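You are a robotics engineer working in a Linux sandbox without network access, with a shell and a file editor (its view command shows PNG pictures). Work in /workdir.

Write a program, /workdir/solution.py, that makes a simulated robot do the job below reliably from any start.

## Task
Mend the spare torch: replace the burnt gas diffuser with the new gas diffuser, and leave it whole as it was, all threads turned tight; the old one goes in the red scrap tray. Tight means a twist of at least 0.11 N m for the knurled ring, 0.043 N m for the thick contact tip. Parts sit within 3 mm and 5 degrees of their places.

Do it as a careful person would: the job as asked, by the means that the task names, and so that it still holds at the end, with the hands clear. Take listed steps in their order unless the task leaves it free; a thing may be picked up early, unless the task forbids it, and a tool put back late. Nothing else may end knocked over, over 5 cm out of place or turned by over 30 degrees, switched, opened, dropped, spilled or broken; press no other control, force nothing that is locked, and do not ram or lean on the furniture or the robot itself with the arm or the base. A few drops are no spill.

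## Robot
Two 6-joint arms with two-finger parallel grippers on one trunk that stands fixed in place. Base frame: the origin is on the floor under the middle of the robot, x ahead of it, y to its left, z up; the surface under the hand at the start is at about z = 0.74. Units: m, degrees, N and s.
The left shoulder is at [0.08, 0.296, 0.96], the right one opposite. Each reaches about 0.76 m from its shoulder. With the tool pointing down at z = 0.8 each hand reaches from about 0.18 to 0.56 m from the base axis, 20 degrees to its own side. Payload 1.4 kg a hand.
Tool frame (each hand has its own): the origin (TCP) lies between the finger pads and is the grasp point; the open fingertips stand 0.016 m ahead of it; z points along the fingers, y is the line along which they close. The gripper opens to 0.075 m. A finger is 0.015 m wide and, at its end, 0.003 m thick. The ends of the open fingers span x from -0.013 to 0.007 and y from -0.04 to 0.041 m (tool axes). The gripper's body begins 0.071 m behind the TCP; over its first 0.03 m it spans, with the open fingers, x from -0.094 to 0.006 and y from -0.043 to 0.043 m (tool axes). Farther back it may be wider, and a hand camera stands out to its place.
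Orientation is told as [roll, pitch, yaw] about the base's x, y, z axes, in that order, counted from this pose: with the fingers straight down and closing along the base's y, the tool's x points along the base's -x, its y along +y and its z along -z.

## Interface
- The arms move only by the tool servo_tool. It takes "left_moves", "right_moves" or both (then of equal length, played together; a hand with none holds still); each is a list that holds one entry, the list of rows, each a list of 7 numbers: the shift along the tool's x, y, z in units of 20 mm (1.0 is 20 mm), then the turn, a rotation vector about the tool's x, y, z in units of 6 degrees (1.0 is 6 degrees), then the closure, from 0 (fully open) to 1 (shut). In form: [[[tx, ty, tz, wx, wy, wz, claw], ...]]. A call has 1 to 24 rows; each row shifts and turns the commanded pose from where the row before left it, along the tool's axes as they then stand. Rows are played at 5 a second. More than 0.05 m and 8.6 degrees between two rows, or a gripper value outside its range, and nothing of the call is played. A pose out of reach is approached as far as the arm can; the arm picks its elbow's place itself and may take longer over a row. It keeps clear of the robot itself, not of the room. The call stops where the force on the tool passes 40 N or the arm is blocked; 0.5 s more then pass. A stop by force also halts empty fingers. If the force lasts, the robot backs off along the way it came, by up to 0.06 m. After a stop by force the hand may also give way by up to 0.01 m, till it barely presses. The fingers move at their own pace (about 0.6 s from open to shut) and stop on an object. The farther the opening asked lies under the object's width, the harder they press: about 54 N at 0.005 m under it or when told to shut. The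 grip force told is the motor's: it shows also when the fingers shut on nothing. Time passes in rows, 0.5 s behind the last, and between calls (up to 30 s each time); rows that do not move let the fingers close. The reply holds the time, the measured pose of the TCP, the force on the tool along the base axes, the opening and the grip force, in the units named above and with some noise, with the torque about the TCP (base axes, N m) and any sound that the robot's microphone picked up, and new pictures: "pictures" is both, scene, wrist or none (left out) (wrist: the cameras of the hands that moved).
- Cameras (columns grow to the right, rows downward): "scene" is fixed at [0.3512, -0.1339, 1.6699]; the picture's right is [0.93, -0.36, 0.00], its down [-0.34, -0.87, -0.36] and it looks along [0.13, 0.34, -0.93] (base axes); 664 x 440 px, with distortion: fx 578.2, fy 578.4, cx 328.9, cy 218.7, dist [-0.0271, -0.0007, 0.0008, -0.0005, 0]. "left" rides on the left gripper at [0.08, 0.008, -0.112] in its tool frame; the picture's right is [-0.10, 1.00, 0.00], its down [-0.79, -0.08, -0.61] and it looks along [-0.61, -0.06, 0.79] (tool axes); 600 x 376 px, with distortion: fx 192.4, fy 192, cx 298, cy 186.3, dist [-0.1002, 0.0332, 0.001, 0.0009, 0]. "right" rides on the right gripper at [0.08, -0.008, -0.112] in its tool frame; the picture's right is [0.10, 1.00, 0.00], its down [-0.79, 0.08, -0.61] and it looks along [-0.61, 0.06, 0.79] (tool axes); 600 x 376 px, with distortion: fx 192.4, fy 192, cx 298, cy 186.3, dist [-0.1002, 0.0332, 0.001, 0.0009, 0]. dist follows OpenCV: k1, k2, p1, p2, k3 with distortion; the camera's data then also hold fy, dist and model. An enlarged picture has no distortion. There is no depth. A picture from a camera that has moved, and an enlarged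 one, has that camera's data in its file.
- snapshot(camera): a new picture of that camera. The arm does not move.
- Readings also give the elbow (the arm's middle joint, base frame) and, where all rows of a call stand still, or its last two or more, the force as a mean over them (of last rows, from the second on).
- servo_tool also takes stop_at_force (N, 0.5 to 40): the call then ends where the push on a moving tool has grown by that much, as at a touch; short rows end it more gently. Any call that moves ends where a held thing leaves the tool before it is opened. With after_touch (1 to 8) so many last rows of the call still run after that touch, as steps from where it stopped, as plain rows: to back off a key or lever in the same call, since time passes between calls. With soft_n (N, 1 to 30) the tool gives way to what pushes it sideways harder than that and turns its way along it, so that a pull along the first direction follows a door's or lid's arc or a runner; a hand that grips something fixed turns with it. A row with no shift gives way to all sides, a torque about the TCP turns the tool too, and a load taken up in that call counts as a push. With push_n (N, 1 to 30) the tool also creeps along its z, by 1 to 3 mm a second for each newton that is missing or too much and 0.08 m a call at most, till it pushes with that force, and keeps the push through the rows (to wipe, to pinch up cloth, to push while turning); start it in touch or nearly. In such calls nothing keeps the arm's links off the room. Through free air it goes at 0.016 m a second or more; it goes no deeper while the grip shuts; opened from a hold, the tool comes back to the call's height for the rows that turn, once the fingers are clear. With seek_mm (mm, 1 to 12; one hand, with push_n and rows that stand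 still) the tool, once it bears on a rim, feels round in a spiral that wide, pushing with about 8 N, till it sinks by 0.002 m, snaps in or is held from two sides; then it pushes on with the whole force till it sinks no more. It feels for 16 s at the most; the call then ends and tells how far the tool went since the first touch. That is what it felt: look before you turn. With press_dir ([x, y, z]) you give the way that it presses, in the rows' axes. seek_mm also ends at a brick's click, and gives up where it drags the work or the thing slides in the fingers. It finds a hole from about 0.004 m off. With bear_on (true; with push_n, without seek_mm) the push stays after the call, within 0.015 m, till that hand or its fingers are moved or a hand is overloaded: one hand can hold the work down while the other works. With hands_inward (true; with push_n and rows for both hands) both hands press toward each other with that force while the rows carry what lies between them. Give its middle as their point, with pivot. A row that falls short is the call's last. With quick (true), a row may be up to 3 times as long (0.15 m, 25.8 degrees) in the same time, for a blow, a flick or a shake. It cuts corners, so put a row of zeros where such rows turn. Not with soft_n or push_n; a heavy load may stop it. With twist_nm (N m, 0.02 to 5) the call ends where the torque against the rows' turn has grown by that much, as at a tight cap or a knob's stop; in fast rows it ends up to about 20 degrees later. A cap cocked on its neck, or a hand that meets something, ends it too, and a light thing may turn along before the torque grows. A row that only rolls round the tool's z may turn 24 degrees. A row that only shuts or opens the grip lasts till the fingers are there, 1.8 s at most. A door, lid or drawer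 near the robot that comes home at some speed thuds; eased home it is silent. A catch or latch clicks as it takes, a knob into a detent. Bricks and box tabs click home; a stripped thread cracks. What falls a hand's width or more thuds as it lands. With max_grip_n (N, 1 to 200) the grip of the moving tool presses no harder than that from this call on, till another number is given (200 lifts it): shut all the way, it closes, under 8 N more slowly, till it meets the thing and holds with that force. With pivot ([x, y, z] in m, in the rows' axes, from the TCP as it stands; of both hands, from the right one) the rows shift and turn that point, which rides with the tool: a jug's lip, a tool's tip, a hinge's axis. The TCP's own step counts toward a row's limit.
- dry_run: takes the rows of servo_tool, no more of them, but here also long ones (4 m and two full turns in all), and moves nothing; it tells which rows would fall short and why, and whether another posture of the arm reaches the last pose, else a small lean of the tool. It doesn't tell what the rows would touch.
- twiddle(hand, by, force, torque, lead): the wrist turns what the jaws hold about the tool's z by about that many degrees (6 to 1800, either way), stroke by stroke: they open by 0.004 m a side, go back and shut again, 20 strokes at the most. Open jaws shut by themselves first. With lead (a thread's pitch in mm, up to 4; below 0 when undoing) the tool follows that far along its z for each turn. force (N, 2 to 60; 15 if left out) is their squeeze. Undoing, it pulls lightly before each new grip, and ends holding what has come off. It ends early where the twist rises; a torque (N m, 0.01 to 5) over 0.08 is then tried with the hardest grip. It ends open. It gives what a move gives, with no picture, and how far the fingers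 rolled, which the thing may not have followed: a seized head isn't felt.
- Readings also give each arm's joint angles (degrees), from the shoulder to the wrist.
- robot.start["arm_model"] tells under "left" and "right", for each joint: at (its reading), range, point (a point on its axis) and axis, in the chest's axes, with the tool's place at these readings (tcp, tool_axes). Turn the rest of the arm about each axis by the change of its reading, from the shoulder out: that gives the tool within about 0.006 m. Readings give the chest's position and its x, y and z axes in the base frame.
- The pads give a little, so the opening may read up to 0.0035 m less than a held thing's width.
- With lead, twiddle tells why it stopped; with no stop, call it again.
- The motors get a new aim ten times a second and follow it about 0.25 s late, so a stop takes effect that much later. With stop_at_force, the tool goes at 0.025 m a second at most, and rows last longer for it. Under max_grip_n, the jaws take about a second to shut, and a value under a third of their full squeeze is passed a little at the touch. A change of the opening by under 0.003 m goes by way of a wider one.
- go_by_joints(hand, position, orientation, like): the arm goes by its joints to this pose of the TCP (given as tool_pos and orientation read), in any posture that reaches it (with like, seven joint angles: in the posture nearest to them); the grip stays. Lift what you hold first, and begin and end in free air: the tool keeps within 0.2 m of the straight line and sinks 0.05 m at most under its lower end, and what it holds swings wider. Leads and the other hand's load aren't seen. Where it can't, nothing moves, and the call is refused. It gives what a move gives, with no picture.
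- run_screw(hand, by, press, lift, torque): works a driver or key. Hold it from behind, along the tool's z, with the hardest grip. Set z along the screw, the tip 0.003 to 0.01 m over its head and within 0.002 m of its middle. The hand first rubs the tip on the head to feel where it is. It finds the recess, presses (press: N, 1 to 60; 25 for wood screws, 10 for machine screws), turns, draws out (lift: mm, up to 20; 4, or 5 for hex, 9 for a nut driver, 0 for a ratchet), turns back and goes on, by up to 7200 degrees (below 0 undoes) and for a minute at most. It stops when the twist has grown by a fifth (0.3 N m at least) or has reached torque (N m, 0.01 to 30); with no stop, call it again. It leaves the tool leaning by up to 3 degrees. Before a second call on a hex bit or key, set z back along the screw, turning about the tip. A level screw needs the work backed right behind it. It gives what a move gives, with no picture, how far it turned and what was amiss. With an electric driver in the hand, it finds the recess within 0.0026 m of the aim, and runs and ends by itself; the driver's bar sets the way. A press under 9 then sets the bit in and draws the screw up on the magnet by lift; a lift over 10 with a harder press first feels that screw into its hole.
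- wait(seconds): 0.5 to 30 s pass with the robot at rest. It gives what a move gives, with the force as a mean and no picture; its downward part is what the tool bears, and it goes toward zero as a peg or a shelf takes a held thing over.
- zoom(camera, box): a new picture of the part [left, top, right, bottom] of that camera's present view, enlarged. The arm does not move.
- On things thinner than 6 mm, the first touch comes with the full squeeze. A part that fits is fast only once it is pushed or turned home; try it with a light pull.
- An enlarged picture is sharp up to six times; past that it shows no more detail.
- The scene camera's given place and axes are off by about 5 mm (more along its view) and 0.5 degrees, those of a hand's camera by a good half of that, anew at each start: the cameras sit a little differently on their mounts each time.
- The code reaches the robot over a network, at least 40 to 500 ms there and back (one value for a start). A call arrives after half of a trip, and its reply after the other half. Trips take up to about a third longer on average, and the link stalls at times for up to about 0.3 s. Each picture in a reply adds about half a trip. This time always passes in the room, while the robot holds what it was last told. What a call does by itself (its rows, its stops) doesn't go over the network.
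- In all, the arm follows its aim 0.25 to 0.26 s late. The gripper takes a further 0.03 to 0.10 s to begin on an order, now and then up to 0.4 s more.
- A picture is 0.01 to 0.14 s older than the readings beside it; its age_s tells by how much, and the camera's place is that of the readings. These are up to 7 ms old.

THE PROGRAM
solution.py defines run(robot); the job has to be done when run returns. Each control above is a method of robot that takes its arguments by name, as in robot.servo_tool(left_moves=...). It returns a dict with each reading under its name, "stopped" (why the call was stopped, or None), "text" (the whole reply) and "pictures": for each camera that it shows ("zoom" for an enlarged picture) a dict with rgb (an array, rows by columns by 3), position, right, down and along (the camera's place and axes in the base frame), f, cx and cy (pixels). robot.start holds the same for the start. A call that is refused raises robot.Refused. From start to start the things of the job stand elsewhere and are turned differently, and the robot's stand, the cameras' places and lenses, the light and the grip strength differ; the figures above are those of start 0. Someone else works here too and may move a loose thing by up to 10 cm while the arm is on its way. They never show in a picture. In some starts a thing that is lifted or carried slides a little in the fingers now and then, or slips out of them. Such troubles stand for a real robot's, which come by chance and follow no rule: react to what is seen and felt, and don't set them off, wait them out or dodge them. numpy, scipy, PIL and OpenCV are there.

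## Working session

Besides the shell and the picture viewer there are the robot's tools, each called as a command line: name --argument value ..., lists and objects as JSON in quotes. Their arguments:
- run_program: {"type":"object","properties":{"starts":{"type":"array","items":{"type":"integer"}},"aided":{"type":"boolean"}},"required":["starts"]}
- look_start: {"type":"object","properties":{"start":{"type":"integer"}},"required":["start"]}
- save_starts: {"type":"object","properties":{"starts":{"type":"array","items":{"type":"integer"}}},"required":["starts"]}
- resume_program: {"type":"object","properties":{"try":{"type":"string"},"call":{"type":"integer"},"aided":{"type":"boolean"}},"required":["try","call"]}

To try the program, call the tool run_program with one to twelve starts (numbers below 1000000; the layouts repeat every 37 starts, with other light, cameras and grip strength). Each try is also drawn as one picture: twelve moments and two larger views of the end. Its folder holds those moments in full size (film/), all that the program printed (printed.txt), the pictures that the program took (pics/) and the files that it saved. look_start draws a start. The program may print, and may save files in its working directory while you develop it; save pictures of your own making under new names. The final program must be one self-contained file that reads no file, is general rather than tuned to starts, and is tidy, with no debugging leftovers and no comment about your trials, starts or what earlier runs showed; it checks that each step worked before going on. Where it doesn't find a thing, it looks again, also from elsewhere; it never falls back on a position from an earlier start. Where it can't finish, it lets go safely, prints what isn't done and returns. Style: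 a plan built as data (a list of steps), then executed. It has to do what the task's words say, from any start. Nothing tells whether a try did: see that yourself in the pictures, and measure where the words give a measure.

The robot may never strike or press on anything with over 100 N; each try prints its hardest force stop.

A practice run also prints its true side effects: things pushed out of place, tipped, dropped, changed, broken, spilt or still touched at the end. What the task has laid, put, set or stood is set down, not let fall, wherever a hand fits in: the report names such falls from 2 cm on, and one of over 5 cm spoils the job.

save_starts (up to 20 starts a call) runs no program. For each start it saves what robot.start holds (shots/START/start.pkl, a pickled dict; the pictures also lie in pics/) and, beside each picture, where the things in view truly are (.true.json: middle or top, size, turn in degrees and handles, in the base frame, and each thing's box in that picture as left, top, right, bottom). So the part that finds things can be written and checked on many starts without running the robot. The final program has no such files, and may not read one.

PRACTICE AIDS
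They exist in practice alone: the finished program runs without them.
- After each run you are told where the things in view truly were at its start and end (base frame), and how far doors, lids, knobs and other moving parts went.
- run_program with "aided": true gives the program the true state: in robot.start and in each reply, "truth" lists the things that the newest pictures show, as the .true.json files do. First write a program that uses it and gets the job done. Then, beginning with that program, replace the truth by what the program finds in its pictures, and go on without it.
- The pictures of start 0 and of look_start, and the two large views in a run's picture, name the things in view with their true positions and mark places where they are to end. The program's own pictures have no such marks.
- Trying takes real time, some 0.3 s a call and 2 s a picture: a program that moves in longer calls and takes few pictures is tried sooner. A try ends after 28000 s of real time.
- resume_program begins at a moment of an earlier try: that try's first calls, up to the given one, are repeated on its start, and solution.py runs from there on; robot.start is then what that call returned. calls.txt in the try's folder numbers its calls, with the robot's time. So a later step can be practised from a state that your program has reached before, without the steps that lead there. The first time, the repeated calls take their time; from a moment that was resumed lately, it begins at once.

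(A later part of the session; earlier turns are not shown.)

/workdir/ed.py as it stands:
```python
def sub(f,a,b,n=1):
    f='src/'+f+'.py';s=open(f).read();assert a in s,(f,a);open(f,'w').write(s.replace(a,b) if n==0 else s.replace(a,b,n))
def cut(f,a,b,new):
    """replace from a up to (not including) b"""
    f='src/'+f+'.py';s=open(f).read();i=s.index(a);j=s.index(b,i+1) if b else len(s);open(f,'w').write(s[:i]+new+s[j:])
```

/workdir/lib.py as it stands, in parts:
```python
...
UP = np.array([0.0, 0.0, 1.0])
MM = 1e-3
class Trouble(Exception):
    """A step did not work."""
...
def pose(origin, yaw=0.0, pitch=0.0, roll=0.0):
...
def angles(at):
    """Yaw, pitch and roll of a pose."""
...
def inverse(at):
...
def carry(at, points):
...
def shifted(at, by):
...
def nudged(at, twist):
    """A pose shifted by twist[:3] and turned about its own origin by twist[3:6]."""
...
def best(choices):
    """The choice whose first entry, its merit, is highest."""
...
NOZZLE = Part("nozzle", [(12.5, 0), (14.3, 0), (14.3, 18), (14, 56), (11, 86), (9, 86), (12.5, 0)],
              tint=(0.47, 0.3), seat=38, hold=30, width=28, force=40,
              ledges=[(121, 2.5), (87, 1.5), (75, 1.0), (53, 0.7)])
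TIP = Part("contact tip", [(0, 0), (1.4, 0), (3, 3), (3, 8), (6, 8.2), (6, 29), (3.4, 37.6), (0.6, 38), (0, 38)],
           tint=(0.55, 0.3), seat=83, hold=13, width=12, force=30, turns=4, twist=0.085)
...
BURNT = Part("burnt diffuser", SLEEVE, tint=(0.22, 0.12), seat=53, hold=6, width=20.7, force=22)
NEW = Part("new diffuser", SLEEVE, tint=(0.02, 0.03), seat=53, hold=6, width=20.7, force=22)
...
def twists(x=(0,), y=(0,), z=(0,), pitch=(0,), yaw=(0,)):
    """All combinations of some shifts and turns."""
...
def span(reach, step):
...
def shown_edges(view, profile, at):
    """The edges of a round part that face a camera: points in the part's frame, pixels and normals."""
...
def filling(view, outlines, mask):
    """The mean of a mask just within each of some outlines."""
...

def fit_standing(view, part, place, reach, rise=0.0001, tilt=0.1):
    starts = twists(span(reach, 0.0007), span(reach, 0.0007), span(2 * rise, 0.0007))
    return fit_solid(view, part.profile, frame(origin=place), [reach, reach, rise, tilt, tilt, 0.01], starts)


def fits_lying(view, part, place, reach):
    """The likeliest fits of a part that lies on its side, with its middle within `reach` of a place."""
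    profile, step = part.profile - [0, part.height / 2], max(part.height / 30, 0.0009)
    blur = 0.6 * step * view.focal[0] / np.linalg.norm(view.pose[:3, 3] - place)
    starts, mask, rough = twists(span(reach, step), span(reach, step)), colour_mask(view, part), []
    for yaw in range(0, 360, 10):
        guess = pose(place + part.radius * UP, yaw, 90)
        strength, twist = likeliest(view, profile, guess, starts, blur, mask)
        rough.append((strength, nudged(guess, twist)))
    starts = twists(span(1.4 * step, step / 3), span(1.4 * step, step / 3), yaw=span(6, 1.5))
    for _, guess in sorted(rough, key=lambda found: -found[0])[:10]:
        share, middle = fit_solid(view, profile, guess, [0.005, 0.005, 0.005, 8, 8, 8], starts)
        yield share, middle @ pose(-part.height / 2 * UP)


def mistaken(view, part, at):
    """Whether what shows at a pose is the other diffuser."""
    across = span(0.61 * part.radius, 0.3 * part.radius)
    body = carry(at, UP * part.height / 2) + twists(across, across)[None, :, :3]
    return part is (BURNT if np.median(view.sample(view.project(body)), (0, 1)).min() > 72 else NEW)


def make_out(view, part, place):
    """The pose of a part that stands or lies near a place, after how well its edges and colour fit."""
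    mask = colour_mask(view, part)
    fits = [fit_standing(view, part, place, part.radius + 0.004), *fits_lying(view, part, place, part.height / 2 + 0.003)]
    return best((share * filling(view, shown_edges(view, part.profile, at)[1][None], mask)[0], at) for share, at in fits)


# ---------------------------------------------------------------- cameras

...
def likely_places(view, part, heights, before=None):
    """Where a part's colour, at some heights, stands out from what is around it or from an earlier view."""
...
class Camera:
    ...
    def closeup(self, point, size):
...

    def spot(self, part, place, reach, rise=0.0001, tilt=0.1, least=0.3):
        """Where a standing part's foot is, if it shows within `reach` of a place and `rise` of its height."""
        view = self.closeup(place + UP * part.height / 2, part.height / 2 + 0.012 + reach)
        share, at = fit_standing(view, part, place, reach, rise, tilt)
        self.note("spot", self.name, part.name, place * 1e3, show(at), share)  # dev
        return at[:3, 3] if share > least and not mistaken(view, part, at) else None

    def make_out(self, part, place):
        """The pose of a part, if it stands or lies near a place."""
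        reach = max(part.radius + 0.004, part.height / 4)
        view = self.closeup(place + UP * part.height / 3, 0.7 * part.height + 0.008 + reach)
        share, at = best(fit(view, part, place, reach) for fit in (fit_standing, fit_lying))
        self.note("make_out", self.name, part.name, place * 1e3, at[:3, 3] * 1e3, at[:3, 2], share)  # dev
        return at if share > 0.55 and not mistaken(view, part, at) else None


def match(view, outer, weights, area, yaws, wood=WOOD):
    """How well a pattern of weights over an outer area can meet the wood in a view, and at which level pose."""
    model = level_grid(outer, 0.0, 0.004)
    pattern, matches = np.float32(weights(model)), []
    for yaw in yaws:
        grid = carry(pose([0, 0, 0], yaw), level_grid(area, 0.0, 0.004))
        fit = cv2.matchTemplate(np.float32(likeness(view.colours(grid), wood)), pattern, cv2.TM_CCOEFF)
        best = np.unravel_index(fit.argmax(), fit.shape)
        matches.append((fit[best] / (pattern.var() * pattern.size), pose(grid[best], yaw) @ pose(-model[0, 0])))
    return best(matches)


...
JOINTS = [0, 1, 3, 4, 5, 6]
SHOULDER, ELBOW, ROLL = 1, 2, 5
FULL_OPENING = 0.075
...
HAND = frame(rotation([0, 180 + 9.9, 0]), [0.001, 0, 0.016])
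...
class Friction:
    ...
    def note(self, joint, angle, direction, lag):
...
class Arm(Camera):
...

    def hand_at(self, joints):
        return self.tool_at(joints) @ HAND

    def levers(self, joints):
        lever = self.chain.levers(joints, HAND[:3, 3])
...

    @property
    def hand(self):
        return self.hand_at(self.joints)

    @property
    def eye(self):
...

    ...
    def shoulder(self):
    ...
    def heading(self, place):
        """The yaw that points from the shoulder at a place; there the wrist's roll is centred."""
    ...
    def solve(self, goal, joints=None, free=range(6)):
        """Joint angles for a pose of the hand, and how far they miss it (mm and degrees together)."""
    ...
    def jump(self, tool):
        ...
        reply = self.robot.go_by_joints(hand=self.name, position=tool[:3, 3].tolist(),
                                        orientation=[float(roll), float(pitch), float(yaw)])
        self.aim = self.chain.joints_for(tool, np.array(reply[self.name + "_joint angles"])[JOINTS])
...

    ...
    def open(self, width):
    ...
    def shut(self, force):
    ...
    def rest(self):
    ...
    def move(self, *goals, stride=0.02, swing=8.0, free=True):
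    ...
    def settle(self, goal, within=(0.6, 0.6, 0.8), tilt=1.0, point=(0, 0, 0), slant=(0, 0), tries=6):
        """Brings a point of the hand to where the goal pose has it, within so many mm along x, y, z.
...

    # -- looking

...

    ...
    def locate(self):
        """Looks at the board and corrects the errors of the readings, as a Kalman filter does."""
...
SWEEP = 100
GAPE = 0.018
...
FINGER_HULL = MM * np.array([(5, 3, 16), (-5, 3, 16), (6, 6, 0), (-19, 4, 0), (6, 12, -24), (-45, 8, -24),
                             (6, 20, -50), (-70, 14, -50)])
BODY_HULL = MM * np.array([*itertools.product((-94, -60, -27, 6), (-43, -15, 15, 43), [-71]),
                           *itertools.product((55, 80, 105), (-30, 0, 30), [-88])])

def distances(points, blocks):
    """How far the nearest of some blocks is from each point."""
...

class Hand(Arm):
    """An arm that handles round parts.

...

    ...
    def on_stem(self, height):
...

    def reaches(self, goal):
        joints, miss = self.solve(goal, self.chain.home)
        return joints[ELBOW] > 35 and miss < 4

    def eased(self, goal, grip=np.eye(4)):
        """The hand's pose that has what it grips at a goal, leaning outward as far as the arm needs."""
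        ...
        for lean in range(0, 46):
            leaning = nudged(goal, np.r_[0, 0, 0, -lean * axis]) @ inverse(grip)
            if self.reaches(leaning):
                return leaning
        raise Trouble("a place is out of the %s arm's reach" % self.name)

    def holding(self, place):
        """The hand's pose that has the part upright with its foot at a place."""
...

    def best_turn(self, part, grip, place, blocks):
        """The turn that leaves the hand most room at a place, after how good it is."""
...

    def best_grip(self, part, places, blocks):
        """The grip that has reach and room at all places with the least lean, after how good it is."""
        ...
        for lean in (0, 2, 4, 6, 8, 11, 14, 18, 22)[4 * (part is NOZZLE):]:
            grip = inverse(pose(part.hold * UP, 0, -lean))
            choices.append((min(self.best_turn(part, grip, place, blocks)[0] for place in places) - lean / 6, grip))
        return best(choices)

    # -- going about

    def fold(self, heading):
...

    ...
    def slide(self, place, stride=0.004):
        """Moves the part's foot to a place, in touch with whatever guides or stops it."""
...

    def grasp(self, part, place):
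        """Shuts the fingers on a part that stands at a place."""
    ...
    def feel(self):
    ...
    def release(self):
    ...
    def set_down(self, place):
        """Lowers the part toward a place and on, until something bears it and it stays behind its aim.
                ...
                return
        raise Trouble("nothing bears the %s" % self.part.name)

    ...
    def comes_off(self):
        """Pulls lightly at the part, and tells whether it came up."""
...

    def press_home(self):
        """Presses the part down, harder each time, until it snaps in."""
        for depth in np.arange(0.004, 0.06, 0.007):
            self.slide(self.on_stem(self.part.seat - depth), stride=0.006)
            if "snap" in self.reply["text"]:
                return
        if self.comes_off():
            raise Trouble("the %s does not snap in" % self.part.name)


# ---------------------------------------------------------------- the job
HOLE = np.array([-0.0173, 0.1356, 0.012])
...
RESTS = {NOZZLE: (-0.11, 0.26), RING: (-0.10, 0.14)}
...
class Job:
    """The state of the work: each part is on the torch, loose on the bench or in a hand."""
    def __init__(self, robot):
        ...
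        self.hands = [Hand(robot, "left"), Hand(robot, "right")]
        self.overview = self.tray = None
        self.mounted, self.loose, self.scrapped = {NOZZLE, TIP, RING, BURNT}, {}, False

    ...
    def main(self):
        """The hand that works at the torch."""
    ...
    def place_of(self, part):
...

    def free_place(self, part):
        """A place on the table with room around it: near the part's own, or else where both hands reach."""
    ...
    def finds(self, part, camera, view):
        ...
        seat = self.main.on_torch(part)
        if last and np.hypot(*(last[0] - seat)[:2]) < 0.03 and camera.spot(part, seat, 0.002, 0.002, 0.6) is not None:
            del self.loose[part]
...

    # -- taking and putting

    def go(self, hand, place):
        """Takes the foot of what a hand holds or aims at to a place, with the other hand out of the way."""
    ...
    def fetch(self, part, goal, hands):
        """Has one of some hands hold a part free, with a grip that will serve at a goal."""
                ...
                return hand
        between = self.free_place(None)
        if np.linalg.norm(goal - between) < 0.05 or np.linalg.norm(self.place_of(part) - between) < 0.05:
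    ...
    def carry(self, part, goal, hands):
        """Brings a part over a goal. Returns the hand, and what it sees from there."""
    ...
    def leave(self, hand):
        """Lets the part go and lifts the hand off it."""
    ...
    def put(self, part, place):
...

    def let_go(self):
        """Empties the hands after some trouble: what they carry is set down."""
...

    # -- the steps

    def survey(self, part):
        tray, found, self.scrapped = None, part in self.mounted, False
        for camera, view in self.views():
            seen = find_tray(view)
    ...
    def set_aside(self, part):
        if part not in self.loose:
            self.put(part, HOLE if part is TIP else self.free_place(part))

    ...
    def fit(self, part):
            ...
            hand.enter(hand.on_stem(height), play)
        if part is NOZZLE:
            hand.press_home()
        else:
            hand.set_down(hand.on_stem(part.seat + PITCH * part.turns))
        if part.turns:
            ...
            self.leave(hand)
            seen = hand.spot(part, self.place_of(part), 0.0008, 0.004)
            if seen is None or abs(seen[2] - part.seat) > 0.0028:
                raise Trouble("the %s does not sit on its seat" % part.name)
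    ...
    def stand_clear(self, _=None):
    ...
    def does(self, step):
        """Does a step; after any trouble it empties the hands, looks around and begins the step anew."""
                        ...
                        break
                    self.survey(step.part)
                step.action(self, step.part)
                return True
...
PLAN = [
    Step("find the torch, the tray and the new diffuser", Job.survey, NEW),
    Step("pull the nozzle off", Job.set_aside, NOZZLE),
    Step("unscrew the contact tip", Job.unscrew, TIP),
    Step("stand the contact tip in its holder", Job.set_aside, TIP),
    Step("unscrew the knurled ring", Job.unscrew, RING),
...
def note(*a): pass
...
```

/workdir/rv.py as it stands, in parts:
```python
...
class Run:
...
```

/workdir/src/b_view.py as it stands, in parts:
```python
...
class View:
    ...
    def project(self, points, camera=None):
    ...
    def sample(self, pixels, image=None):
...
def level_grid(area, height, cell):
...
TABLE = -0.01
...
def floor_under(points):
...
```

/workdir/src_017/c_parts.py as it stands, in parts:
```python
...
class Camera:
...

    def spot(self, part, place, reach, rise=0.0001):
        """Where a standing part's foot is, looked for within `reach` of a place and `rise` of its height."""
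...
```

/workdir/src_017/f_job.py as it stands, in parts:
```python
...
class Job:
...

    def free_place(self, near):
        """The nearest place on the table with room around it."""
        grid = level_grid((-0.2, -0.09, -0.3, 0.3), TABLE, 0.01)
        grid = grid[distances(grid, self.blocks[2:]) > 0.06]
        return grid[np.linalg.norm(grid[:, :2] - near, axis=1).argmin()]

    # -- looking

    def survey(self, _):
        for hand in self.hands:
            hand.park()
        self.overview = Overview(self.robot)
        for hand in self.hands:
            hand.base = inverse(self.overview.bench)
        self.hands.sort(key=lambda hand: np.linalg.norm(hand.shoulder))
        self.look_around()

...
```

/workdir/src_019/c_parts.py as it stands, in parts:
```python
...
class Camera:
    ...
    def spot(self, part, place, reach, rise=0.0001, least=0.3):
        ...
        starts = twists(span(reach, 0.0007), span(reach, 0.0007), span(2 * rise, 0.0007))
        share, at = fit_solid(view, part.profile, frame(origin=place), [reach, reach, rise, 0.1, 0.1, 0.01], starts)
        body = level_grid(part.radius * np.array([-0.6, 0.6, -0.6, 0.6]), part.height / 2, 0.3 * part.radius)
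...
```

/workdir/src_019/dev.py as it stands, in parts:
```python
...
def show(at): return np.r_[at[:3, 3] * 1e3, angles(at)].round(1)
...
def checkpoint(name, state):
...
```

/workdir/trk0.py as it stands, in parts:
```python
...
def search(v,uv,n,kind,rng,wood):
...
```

```bash
cd /workdir && cat runs/019_*/dbg.txt runs/020_*/dbg.txt | grep -E "spot (left|right)" | python3 -c "
import sys,re,collections,numpy as np
D=collections.defaultdict(list)
for l in sys.stdin:
    m=re.search(r'spot (\w+) ([a-z ]+) \[(.*?)\] \[.*?\] ([\d.]+)',l)
    if m and float(m[4])>.3: D[m[2],float(m[3].split()[2])>20].append(float(m[4]))
for k,v in D.items(): print(k,len(v),sorted(v)[:6],np.median(v))
"
python3 - <<'E'
from ed import *
cut('c_parts','def make_out(view','# ---------------------------------------------------------------- cameras','')
cut('c_parts','def fits_lying','    profile, step =','''def fits_lying(view, part, place, reach):
    """The likeliest fits, by edges and colour, of a part that lies with its middle within `reach` of a place."""
''')
sub('c_parts','''        yield share, middle @ pose(-part.height / 2 * UP)''','''        yield share * filling(view, shown_edges(view, profile, middle)[1][None], mask)[0], middle''')
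cut('c_parts','    def spot(','def match(','''    def spot(self, part, place, reach, rise=0.0001, tilt=0.1, least=0.3):
        """Where a standing part's foot is, if it shows within `reach` of a place and `rise` of its height."""
        view = self.closeup(place + UP * part.height / 2, part.height / 2 + 0.012 + reach)
        share, at = fit_standing(view, part, place, reach, rise, tilt)
        self.note("spot", self.name, part.name, place * 1e3, np.r_[at[:3, 3] * 1e3, angles(at)[1:]], share)  # dev
        return at[:3, 3] if share > least and not mistaken(view, part, at[:3, 3] + UP * part.height / 2) else None

    def make_out(self, part, place):
        """The pose of a part's middle, if it stands or lies near a place."""
        view = self.closeup(place + UP * part.height / 3, 0.8 * part.height + 0.016)
        share, foot = fit_standing(view, part, place, part.radius + 0.004)
        share, at = best([(share, shifted(foot, UP * part.height / 2)),
                          *fits_lying(view, part, place, part.height / 2 + 0.003)])
        self.note("make_out", self.name, part.name, place * 1e3, at[:3, 3] * 1e3, at[:3, 2], share)  # dev
        return at if share > 0.52 and not mistaken(view, part, at[:3, 3]) else None


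''')
cut('c_parts','def mistaken','# ---------------------------------------------------------------- cameras','''def mistaken(view, part, middle):
    """Whether what shows around a point is the other diffuser."""
    across = span(0.61 * part.radius, 0.3 * part.radius)
    colours = view.sample(view.project(middle + twists(across, across)[None, :, :3]))
    return part is (BURNT if np.median(colours, (0, 1)).min() > 72 else NEW)


''')
# hand
sub('e_hand','''                           *itertools.product((55, 80, 105), (-30, 0, 30), [-88])])''','''                           *itertools.product((55, 80, 105), (-30, 0, 30), [-88]),
                           *itertools.product((-94, 6), (-43, 0, 43), (-120, -170, -220))])''')
cut('e_hand','    def reaches','    def eased','''    def reaches(self, goal):
        joints, miss = self.solve(goal, self.chain.home)
        return 35 < joints[ELBOW] < 150 and joints[WRIST] < 80 and miss < 4

''')
sub('d_arm','SHOULDER, ELBOW, ROLL = 1, 2, 5','SHOULDER, ELBOW, WRIST, ROLL = 1, 2, 3, 5')
cut('e_hand','    def best_turn','    def best_grip','''    def best_turn(self, part, grip, place, blocks, turns=range(-90, 91, 10)):
        """The turn that leaves the hand most room at a place, after how good it is."""
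        hull = np.vstack([BODY_HULL, *((FINGER_HULL + [0, (part.width + GAPE) / 2, 0]) * [1, s, 1] for s in (-1, 1))])
        blocks = [b for b in blocks if b.top > place[2] + 0.003 and distances(place * [1, 1, 0], [b]) > 0]
        choices = []
        for turn in turns:
            goal = pose(place, self.heading(place) + turn) @ inverse(grip)
            room = distances(carry(goal @ inverse(HAND), hull), blocks).min()
            choices.append((min(room / MM, 12) - abs(turn) / 20, turn, shifted(goal, 0.01 * UP)))
        choices.sort(key=lambda choice: -choice[0])
        return next(((merit, turn) for merit, turn, goal in choices if self.reaches(goal)), (-np.inf, 0))

''')
sub('e_hand','''            grip = inverse(pose(part.hold * UP, 0, -lean))
''','''            grip = leaning(lean, part.hold)
''')
sub('e_hand','''            leaning = nudged(goal, np.r_[0, 0, 0, -lean * axis]) @ inverse(grip)
            if self.reaches(leaning):
                return leaning
''','''            at = nudged(goal, np.r_[0, 0, 0, -lean * axis]) @ inverse(grip)
            if self.reaches(at):
                return at
''')
sub('e_hand','''class Hand(Arm):''','''def leaning(lean, hold=0.0):
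    """The grip of a hand that leans toward its camera's side, with the fingertips so high above a part's foot."""
    return inverse(pose(hold * UP, 0, -lean))


class Hand(Arm):''')
sub('e_hand','''    # -- going about
''','''    def best_straddle(self, part, middle, blocks):
        """How best to grip across a lying part: merit, grip, turn and whether its top is on the camera's side."""
        place, choices = floor_under(middle[:3, 3]), []
        for lean, way in itertools.product((0, 12, 24, -15, -30, -45), (1, -1)):
            x, y = -way * middle[:2, 2]
            turn = (np.degrees(np.arctan2(y, x)) - self.heading(place) + 180) % 360 - 180
            merit = self.best_turn(part, leaning(lean), place, blocks, [turn] * int(abs(turn) < SWEEP))[0]
            choices.append((merit - abs(lean) / 10 + 3 * way, leaning(lean), turn, way > 0))
        return best(choices)

    # -- going about
''')
sub('d_arm','''                                        orientation=[float(roll), float(pitch), float(yaw)])''','''                                        orientation=[float(roll), float(pitch), float(yaw)],
                                        like=self.reply[self.name + "_joint angles"])''')
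cut('e_hand','    def grasp','    @property\n    def holds','''    def pinch(self, part):
        self.rest()
        self.shut(part.force)
        self.part = part
        self.feel()

    def grasp(self, part, place):
        """Shuts the fingers on a part that stands at a place."""
        self.pinch(part)
        self.locate()
        self.grip = inverse(self.hand) @ pose(place, angles(self.hand)[0])
        self.tell("grasped")  # dev

''')
sub('e_hand','''        raise Trouble("nothing bears the %s" % self.part.name)''','''        raise Trouble("the hand meets nothing on its way down")''')
# job
cut('f_job','    def free_place','    # -- looking','''    def free_place(self, near):
        """A place on the table with room around it."""
        grid = level_grid((-0.2, -0.09, -0.3, 0.3), TABLE, 0.01)
        grid = grid[distances(grid, self.blocks[2:]) > 0.06]
        return grid[np.linalg.norm(grid[:, :2] - near[:2], axis=1).argmin()]

    def before(self, hands):
        """A free place in easy reach of some hands."""
        return self.free_place(np.mean([hand.shoulder for hand in hands], 0) + [0.3, 0, 0])

    def rest_of(self, part):
        if part in RESTS:
            return self.free_place(np.multiply(RESTS[part], [1, np.sign(self.main.shoulder[1])]))
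        return HOLE if part is TIP else self.before(self.hands)

''')
sub('f_job','between = self.free_place(None)','between = self.before(self.hands)')
sub('f_job','self.put(part, HOLE if part is TIP else self.free_place(part))','self.put(part, self.rest_of(part))')
cut('f_job','        if last and np.hypot','    # -- taking','''        if last and np.hypot(*(last[0] - seat)[:2]) < 0.03 and camera.spot(part, seat, 0.002, 0.002, 2, 0.6) is not None:
            del self.loose[part]
            self.mounted.add(part)
            return True
        earlier = self.overview.first_view if last and camera is self.overview else None
        standing, lying = (likely_places(view, part, heights, earlier)
                           for heights in ((0.2 * part.height, 0.8 * part.height), (part.radius, part.radius)))
        for place in last + standing[:1] + lying[:3] + standing[1:]:
            middle = camera.make_out(part, place)
            if middle is not None:
                self.loose[part] = middle[:3, 3] - UP * part.height / 2
                if middle[2, 2] < 0.9:
                    self.loose[part], self.fallen = floor_under(middle[:3, 3]), middle
                return True
        return False

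''')
sub('f_job','''        self.overview = self.tray = None
''','''        self.overview = self.tray = self.fallen = None
''')
sub('f_job','''        tray, found, self.scrapped = None, part in self.mounted, False
''','''        tray, found, self.scrapped, self.fallen = None, part in self.mounted, False, None
''')
sub('f_job','''    # -- the steps
''','''    def pick_up(self, part):
        """Grips the fallen part across its middle. Returns the hand, and whether the top is on its camera's side."""
        middle = self.fallen
        hand = max(self.hands, key=lambda hand: hand.best_straddle(part, middle, self.blocks)[0] + 4 * hand.calibrated)
        for sure in (False, True):
            merit, hand.grip, hand.turn, handy = hand.best_straddle(part, middle, self.blocks)
            hand.note("straddle", hand.name, merit, angles(hand.grip), hand.turn, handy)  # dev
            if merit < -15 or middle[2, 2] > 0.9:
                break
            above = middle[:3, 3] + UP * (part.radius + 0.02)
            self.go(hand, above)
            hand.open(part.width + GAPE)
            if sure:
                hand.settle(hand.holding(above), (2.5, 2.5, 4), 2)
                hand.set_down(floor_under(above) + 0.002 * UP)
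                hand.pinch(part)
                del self.loose[part]
                return hand, handy
            middle = hand.make_out(part, floor_under(above))
            if middle is None:
                break
        raise Trouble("the fallen %s is not to be had" % part.name)

    def stand_up(self, part):
        """Lays the fallen part on a free place, grips it again with the hand leaning far toward its top,
        and tips it onto its foot. One that lies the wrong way round for this is only turned about."""
        hand, handy = self.pick_up(part)
        place = self.before([hand])
        hand.turn = hand.best_turn(part, leaning(30), place, self.blocks)[1] if handy else SWEEP - 5
        self.go(hand, place + 0.016 * UP)
        hand.set_down(place + 0.002 * UP)
        if handy:
            place = floor_under(hand.foot)
            hand.release()
            self.loose[part], hand.grip = place, leaning(30)
            hand.move(shifted(hand.hand, 0.007 * UP), hand.holding(place + 0.008 * UP), swing=4)
            hand.set_down(place + 0.003 * UP)
            hand.pinch(part)
            del self.loose[part]
            lying = pose(place, angles(hand.hand)[0]) @ pose([part.height / 2, 0, part.radius], 0, -90)
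            hand.grip = inverse(hand.hand) @ lying @ pose([0, 0, 0], 0, 18 * (part.height < 3 * part.radius))
            hand.tell("regripped", show(hand.grip))  # dev
            if part is TIP:
                return self.put(part, HOLE)
            hand.turn = hand.best_turn(part, hand.grip, place, self.blocks)[1]
            self.go(hand, place + 0.016 * UP)
            hand.set_down(place + 0.002 * UP)
        return self.leave(hand)

    def recover(self, part):
        """Looks around, and stands the part up again if it has fallen over."""
        for _ in range(4):
            self.survey(part)
            if self.fallen is None:
                return
            self.stand_up(part)
        raise Trouble("the %s does not stand" % part.name)

    # -- the steps
''')
sub('f_job','''                    self.survey(step.part)
''','''                    self.recover(step.part)
''')
sub('f_job','''    def let_go(self):''','''    # -- after trouble

    def let_go(self):''')
sub('f_job','hand.spot(part, self.place_of(part), 0.0008, 0.004)','hand.spot(part, self.place_of(part), 0.0008, 0.004, 2)')
E
python3 build.py lib; cat > tmp/l3.py <<'E'
import sys,re,time;sys.path.insert(0,'.')
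from rv import *
for d in sorted(glob.glob('runs/020_*')):
    R=Run(d[5:]);out=[];on=False
    for l in open(R.dir+'/dbg.txt'):
        on=on or 'STEP 7' in l
        m=re.search(r'p(\d+) \S+ spot left (nozzle|new diffuser) \[(.*? (38|53)\. ?)\]',l)
        if not m or not on: continue
        v=R.view(int(m[1]));p=NOZZLE if m[2]=='nozzle' else NEW;place=np.array(m[3].split(),float)*MM
        a=fit_standing(v,p,place,.0008,.004);b=fit_standing(v,p,place,.0008,.004,2)
        out.append('%s %.2f %.1f > %.2f %.1f %s'%(m[2][:3],a[0],(a[1][2,3]-p.seat)*1e3,b[0],(b[1][2,3]-p.seat)*1e3,angles(b[1])[1:].round(1)))
    print(d[9:],' | '.join(out))
E
python3 tmp/l3.py
```

```text
('nozzle', True) 48 [0.513, 0.513, 0.538, 0.568, 0.571, 0.573] 0.662
('nozzle', False) 71 [0.302, 0.303, 0.314, 0.314, 0.319, 0.331] 0.732
('contact tip', True) 24 [0.546, 0.574, 0.592, 0.62, 0.66, 0.667] 0.741
('contact tip', False) 45 [0.582, 0.6, 0.618, 0.639, 0.648, 0.664] 0.731
('knurled ring', True) 24 [0.512, 0.522, 0.533, 0.533, 0.537, 0.538] 0.626
('knurled ring', False) 45 [0.512, 0.552, 0.553, 0.569, 0.569, 0.579] 0.736
('burnt diffuser', True) 24 [0.578, 0.59, 0.616, 0.627, 0.638, 0.643] 0.6585000000000001
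('new diffuser', False) 28 [0.332, 0.505, 0.589, 0.62, 0.636, 0.67] 0.738
('new diffuser', True) 21 [0.611, 0.62, 0.643, 0.647, 0.659, 0.665] 0.681
('burnt diffuser', False) 14 [0.33, 0.348, 0.379, 0.648, 0.649, 0.658] 0.659
start0 new 0.76 0.4 > 0.75 1.4 [-1.2 -0.3] | noz 0.75 -0.2 > 0.73 -0.3 [ 0.2 -0.1]
start12 new 0.73 0.2 > 0.78 0.6 [-0.9 -0.6] | noz 0.62 -0.0 > 0.73 -1.1 [0.5 0.6]
start13 new 0.67 0.3 > 0.75 0.1 [1.4 0.2] | noz 0.60 0.3 > 0.74 -1.0 [0.9 0.8]
start14 new 0.65 0.4 > 0.70 1.5 [-0.9 -0.7] | noz 0.53 1.0 > 0.73 -0.8 [0.9 0.8]
start15 new 0.70 0.5 > 0.71 1.4 [-1.5 -0.8] | noz 0.71 -0.9 > 0.72 -0.6 [-0.2  0.1]
start16 new 0.69 0.2 > 0.74 1.5 [-1.3 -0.8] | noz 0.62 3.2 > 0.66 3.3 [-0.1  0.6] | noz 0.64 2.5 > 0.68 2.6 [-0.1  0.6] | noz 0.70 -0.5 > 0.72 -0.6 [0.2 0.6]
start17 new 0.71 1.1 > 0.75 2.3 [-1.7 -0.6] | noz 0.65 -0.0 > 0.69 0.0 [-0.7 -0.2]
start18 new 0.77 0.5 > 0.74 1.4 [-0.9 -0.6]
start19 new 0.70 0.9 > 0.72 1.8 [-1.2 -1. ] | noz 0.57 1.6 > 0.74 -1.0 [1.3 1.1]
start40 new 0.66 0.6 > 0.80 0.4 [1.5 0.1] | noz 0.63 -0.1 > 0.73 -0.9 [0.5 0.7]
start6 new 0.63 0.9 > 0.74 1.7 [-1.2 -0.9] | noz 0.63 1.1 > 0.74 -0.3 [0.6 0.8]
start9 new 0.66 0.7 > 0.74 1.3 [-1.2 -0.7] | noz 0.59 3.2 > 0.63 3.1 [0.2 0.8] | noz 0.61 3.4 > 0.65 3.5 [0.3 1. ] | noz 0.71 -1.0 > 0.75 -0.8 [-0.3  0.3]
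```

```bash
cd /workdir && python3 - <<'E'
from ed import *
sub('c_parts','rise=0.0001, tilt=0.1, least=0.3','rise=0.0001, least=0.42')
sub('c_parts','reach, rise, tilt)','reach, rise)')
sub('c_parts',', rise=0.0001, tilt=0.1):',', rise=0.0001):')
sub('c_parts','rise, tilt, tilt, 0.01]','rise, 0.1, 0.1, 0.01]')
sub('f_job','0.002, 0.002, 2, 0.6)','0.002, 0.002, 0.6)')
sub('f_job','''            seen = hand.spot(part, self.place_of(part), 0.0008, 0.004, 2)
            if seen is None or abs(seen[2] - part.seat) > 0.0028:''','''            seen = hand.spot(part, self.place_of(part), 0.0008, 0.004)
            if seen is None or not (snapped or abs(seen[2] - part.seat) < 0.0028):''')
sub('f_job','''        if part is NOZZLE:
            hand.press_home()
        else:
''','''        snapped = part is NOZZLE and hand.press_home()
        if part is not NOZZLE:
''')
cut('e_hand','    def press_home',None,'''    def press_home(self):
        """Presses the part down, harder each time. Returns whether it was heard to snap in."""
        for depth in np.arange(0.004, 0.06, 0.007):
            self.slide(self.on_stem(self.part.seat - depth), stride=0.006)
            if "snap" in self.reply["text"]:
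                return True
        if self.comes_off():
            raise Trouble("the %s does not snap in" % self.part.name)
        return False
''')
E
cat > e15.py <<'E'

def topple(job, part, rng):
    """dev: lay a part on its side somewhere, as a drop would"""
    hand = job.fetch(part, job.loose[part], job.hands)
    side = np.sign(hand.shoulder[1])
    for _ in range(50):
        place = floor_under(np.array([rng.uniform(-.14, .03), side * rng.uniform(.1, .27), 0]))
        if distances(place, job.blocks[2:]) > .05: break
    hand.turn = rng.uniform(-80, 80)
    job.go(hand, place + UP * .022)
    hand.move(hand.hand @ pose([0, 0, 0], 0, rng.choice([-22, 30])))
    hand.release()
    job.loose[part] = place
    job.stand_clear()

def main(robot):
    job = Job(robot)
    rng = np.random.default_rng(int(abs(robot.start['left_tool_pos'][0]) * 1e4))
    for number, step in enumerate(PLAN[:4]):
        note("STEP", number, step.words)
        if not job.does(step): return
        if number in (1, 3):
            try:
                topple(job, step.part, rng)
                checkpoint("t%d" % number, (job, number))
                job.recover(step.part)
                print(step.part.name, 'stands')
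            except Trouble as t:
                note("TROUBLE", traceback.format_exc()[-400:]); print(step.part.name, t)
                job.let_go(); job.stand_clear()
E
python3 build.py dev e15.py
```

```text
(no output)
```

run_program --starts '[37,38,39,41,42,44]' --aided true

```text
start 37: the program ran to its end; ended at 5 s after 3 calls; force stops 0; side effects: none; picture: runs/021_start37/film.png
truly, at the start (base frame, m): new gas diffuser middle [0.417, 0.049, 0.761], turned 120.0 degrees; thick contact tip middle [0.452, 0.2, 0.852], turned -90.0 degrees; copper nozzle middle [0.452, 0.2, 0.831], turned -90.0 degrees; scrap top [0.52, 0.057, 0.754], turned 3.0 degrees; spare torch neck middle [0.505, 0.2, 0.795], turned -90.0 degrees; torch parts board middle [0.52, 0.2, 0.751], turned -90.0 degrees; red scrap tray middle [0.52, 0.057, 0.762], turned 3.0 degrees
truly, at the end (base frame, m): new gas diffuser middle [0.417, 0.049, 0.761], turned 120.0 degrees; thick contact tip middle [0.452, 0.2, 0.852], turned -90.0 degrees; copper nozzle middle [0.452, 0.2, 0.831], turned -90.0 degrees; scrap top [0.52, 0.057, 0.754], turned 3.0 degrees
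EXC TypeError("'tuple' object is not callable")

start 38: the program ran to its end; ended at 4 s after 3 calls; force stops 0; side effects: none; picture: runs/021_start38/film.png
truly, at the start (base frame, m): new gas diffuser middle [0.379, 0.052, 0.751], turned 153.0 degrees; thick contact tip middle [0.452, 0.1, 0.852], turned -90.0 degrees; copper nozzle middle [0.452, 0.1, 0.831], turned -90.0 degrees; scrap top [0.46, -0.135, 0.754], turned -90.0 degrees; spare torch neck middle [0.505, 0.1, 0.795], turned -90.0 degrees; red scrap tray middle [0.46, -0.135, 0.762], turned -90.0 degrees; torch parts board middle [0.52, 0.1, 0.751], turned -90.0 degrees
truly, at the end (base frame, m): new gas diffuser middle [0.379, 0.052, 0.751], turned 153.0 degrees; thick contact tip middle [0.452, 0.1, 0.852], turned -90.0 degrees; copper nozzle middle [0.452, 0.1, 0.831], turned -90.0 degrees; scrap top [0.46, -0.135, 0.754], turned -90.0 degrees
EXC TypeError("'tuple' object is not callable")

start 39: the program ran to its end; ended at 5 s after 3 calls; force stops 0; side effects: none; picture: runs/021_start39/film.png
truly, at the start (base frame, m): new gas diffuser middle [0.566, -0.071, 0.761], turned -139.0 degrees; copper nozzle middle [0.502, 0.05, 0.831], turned -90.0 degrees; scrap top [0.51, -0.185, 0.754], turned -90.0 degrees; red scrap tray middle [0.51, -0.185, 0.762], turned -90.0 degrees; spare torch neck middle [0.555, 0.05, 0.795], turned -90.0 degrees; torch parts board middle [0.57, 0.05, 0.751], turned -90.0 degrees
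truly, at the end (base frame, m): new gas diffuser middle [0.566, -0.071, 0.761], turned -139.0 degrees; thick contact tip middle [0.502, 0.05, 0.852], turned -90.0 degrees; copper nozzle middle [0.502, 0.05, 0.831], turned -90.0 degrees; scrap top [0.51, -0.185, 0.754], turned -90.0 degrees
EXC TypeError("'tuple' object is not callable")

start 41: the program ran to its end; ended at 4 s after 3 calls; force stops 0; side effects: none; picture: runs/021_start41/film.png
truly, at the start (base frame, m): new gas diffuser middle [0.49, -0.057, 0.761], turned -125.0 degrees; thick contact tip middle [0.502, 0.15, 0.852], turned -90.0 degrees; copper nozzle middle [0.502, 0.15, 0.831], turned -90.0 degrees; scrap top [0.391, 0.005, 0.749], turned 23.0 degrees; red scrap tray middle [0.39, 0.005, 0.758], turned 23.0 degrees; spare torch neck middle [0.555, 0.15, 0.795], turned -90.0 degrees; torch parts board middle [0.57, 0.15, 0.751], turned -90.0 degrees
truly, at the end (base frame, m): new gas diffuser middle [0.49, -0.057, 0.761], turned -125.0 degrees; thick contact tip middle [0.502, 0.15, 0.852], turned -90.0 degrees; copper nozzle middle [0.502, 0.15, 0.831], turned -90.0 degrees; scrap top [0.391, 0.005, 0.749], turned 23.0 degrees
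EXC TypeError("'tuple' object is not callable")

start 42: the program ran to its end; ended at 4 s after 3 calls; force stops 0; side effects: none; picture: runs/021_start42/film.png
truly, at the start (base frame, m): new gas diffuser middle [0.474, -0.004, 0.761], turned -132.0 degrees; thick contact tip middle [0.452, 0.1, 0.852], turned -90.0 degrees; copper nozzle middle [0.452, 0.1, 0.831], turned -90.0 degrees; scrap top [0.46, -0.135, 0.754], turned -90.0 degrees; red scrap tray middle [0.46, -0.135, 0.762], turned -90.0 degrees; spare torch neck middle [0.505, 0.1, 0.795], turned -90.0 degrees; torch parts board middle [0.52, 0.1, 0.751], turned -90.0 degrees
truly, at the end (base frame, m): new gas diffuser middle [0.474, -0.004, 0.761], turned -132.0 degrees; thick contact tip middle [0.452, 0.1, 0.852], turned -90.0 degrees; copper nozzle middle [0.452, 0.1, 0.831], turned -90.0 degrees; scrap top [0.46, -0.135, 0.754], turned -90.0 degrees
EXC TypeError("'tuple' object is not callable")

start 44: the program ran to its end; ended at 5 s after 3 calls; force stops 0; side effects: none; picture: runs/021_start44/film.png
truly, at the start (base frame, m): new gas diffuser middle [0.397, -0.077, 0.751], turned 138.0 degrees; thick contact tip middle [0.502, 0.05, 0.852], turned -90.0 degrees; copper nozzle middle [0.502, 0.05, 0.831], turned -90.0 degrees; scrap top [0.553, -0.138, 0.754], turned 99.0 degrees; spare torch neck middle [0.555, 0.05, 0.795], turned -90.0 degrees; red scrap tray middle [0.553, -0.138, 0.762], turned 99.0 degrees; torch parts board middle [0.57, 0.05, 0.751], turned -90.0 degrees
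truly, at the end (base frame, m): new gas diffuser middle [0.397, -0.077, 0.751], turned 138.0 degrees; thick contact tip middle [0.502, 0.05, 0.852], turned -90.0 degrees; copper nozzle middle [0.502, 0.05, 0.831], turned -90.0 degrees; scrap top [0.553, -0.138, 0.754], turned 99.0 degrees
EXC TypeError("'tuple' object is not callable")
```

```bash
cd /workdir; grep -n "\bbest\b" src/*.py | head -60; grep -n "\bleaning\b\|\bbefore\b" src/*.py | head -40; wc -l src/*.py
```

```text
src/a_base.py:73:def best(choices):
src/b_view.py:70:    """Per profile, the offset of the best-scoring peak of the slope, and its score."""
src/c_parts.py:245:        share, at = best([(share, shifted(foot, UP * part.height / 2)),
src/c_parts.py:258:        best = np.unravel_index(fit.argmax(), fit.shape)
src/c_parts.py:259:        matches.append((fit[best] / (pattern.var() * pattern.size), pose(grid[best], yaw) @ pose(-model[0, 0])))
src/c_parts.py:260:    return best(matches)
src/c_parts.py:274:        fit, board, wood = best(matches)
src/e_hand.py:90:        return best(choices)
src/e_hand.py:93:        """How best to grip across a lying part: merit, grip, turn and whether its top is on the camera's side."""
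src/e_hand.py:100:        return best(choices)
src/c_parts.py:188:def likely_places(view, part, heights, before=None):
src/c_parts.py:193:        if before is None:
src/c_parts.py:197:            odd = abs(colours - before.colours(floor + height * UP)).max(-1)
src/d_arm.py:158:            before = joints.copy()
src/d_arm.py:162:            if abs(joints - before).max() < 0.01:
src/e_hand.py:26:def leaning(lean, hold=0.0):
src/e_hand.py:60:        """The hand's pose that has what it grips at a goal, leaning outward as far as the arm needs."""
src/e_hand.py:88:            grip = leaning(lean, part.hold)
src/e_hand.py:98:            merit = self.best_turn(part, leaning(lean), place, blocks, [turn] * int(abs(turn) < SWEEP))[0]
src/e_hand.py:99:            choices.append((merit - abs(lean) / 10 + 3 * way, leaning(lean), turn, way > 0))
src/e_hand.py:174:        before = self.hand[2, 3]
src/e_hand.py:177:        self.tell("heaved", by * 1e3, (self.hand[2, 3] - before) * 1e3)  # dev
src/e_hand.py:178:        return self.hand[2, 3] - before
src/e_hand.py:206:        part, before = self.part, self.grip
src/e_hand.py:207:        travel = max(before[2, 3] + part.height, 0)
src/e_hand.py:208:        view = self.closeup(carry(self.hand @ before, UP * (part.height - travel) / 2), (part.height + travel) / 2 + 0.008)
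src/e_hand.py:210:        guess = pose(before[:3, 3] * [1, 0, 1], 0, angles(before)[1])
src/e_hand.py:219:        if before[2, 3] - self.grip[2, 3] > max(0.004, part.height / 8):
src/e_hand.py:262:            before = self.foot[2]
src/e_hand.py:265:            if self.foot[2] > max(depth + lag * degree, before - 0.002):
src/f_job.py:48:    def before(self, hands):
src/f_job.py:55:        return HOLE if part is TIP else self.before(self.hands)
src/f_job.py:146:        between = self.before(self.hands)
src/f_job.py:241:        """Lays the fallen part on a free place, grips it again with the hand leaning far toward its top,
src/f_job.py:244:        place = self.before([hand])
src/f_job.py:245:        hand.turn = hand.best_turn(part, leaning(30), place, self.blocks)[1] if handy else SWEEP - 5
src/f_job.py:251:            self.loose[part], hand.grip = place, leaning(30)
   86 src/a_base.py
  205 src/b_view.py
  297 src/c_parts.py
  356 src/d_arm.py
   58 src/dev.py
  355 src/e_hand.py
  395 src/f_job.py
 1752 total
```

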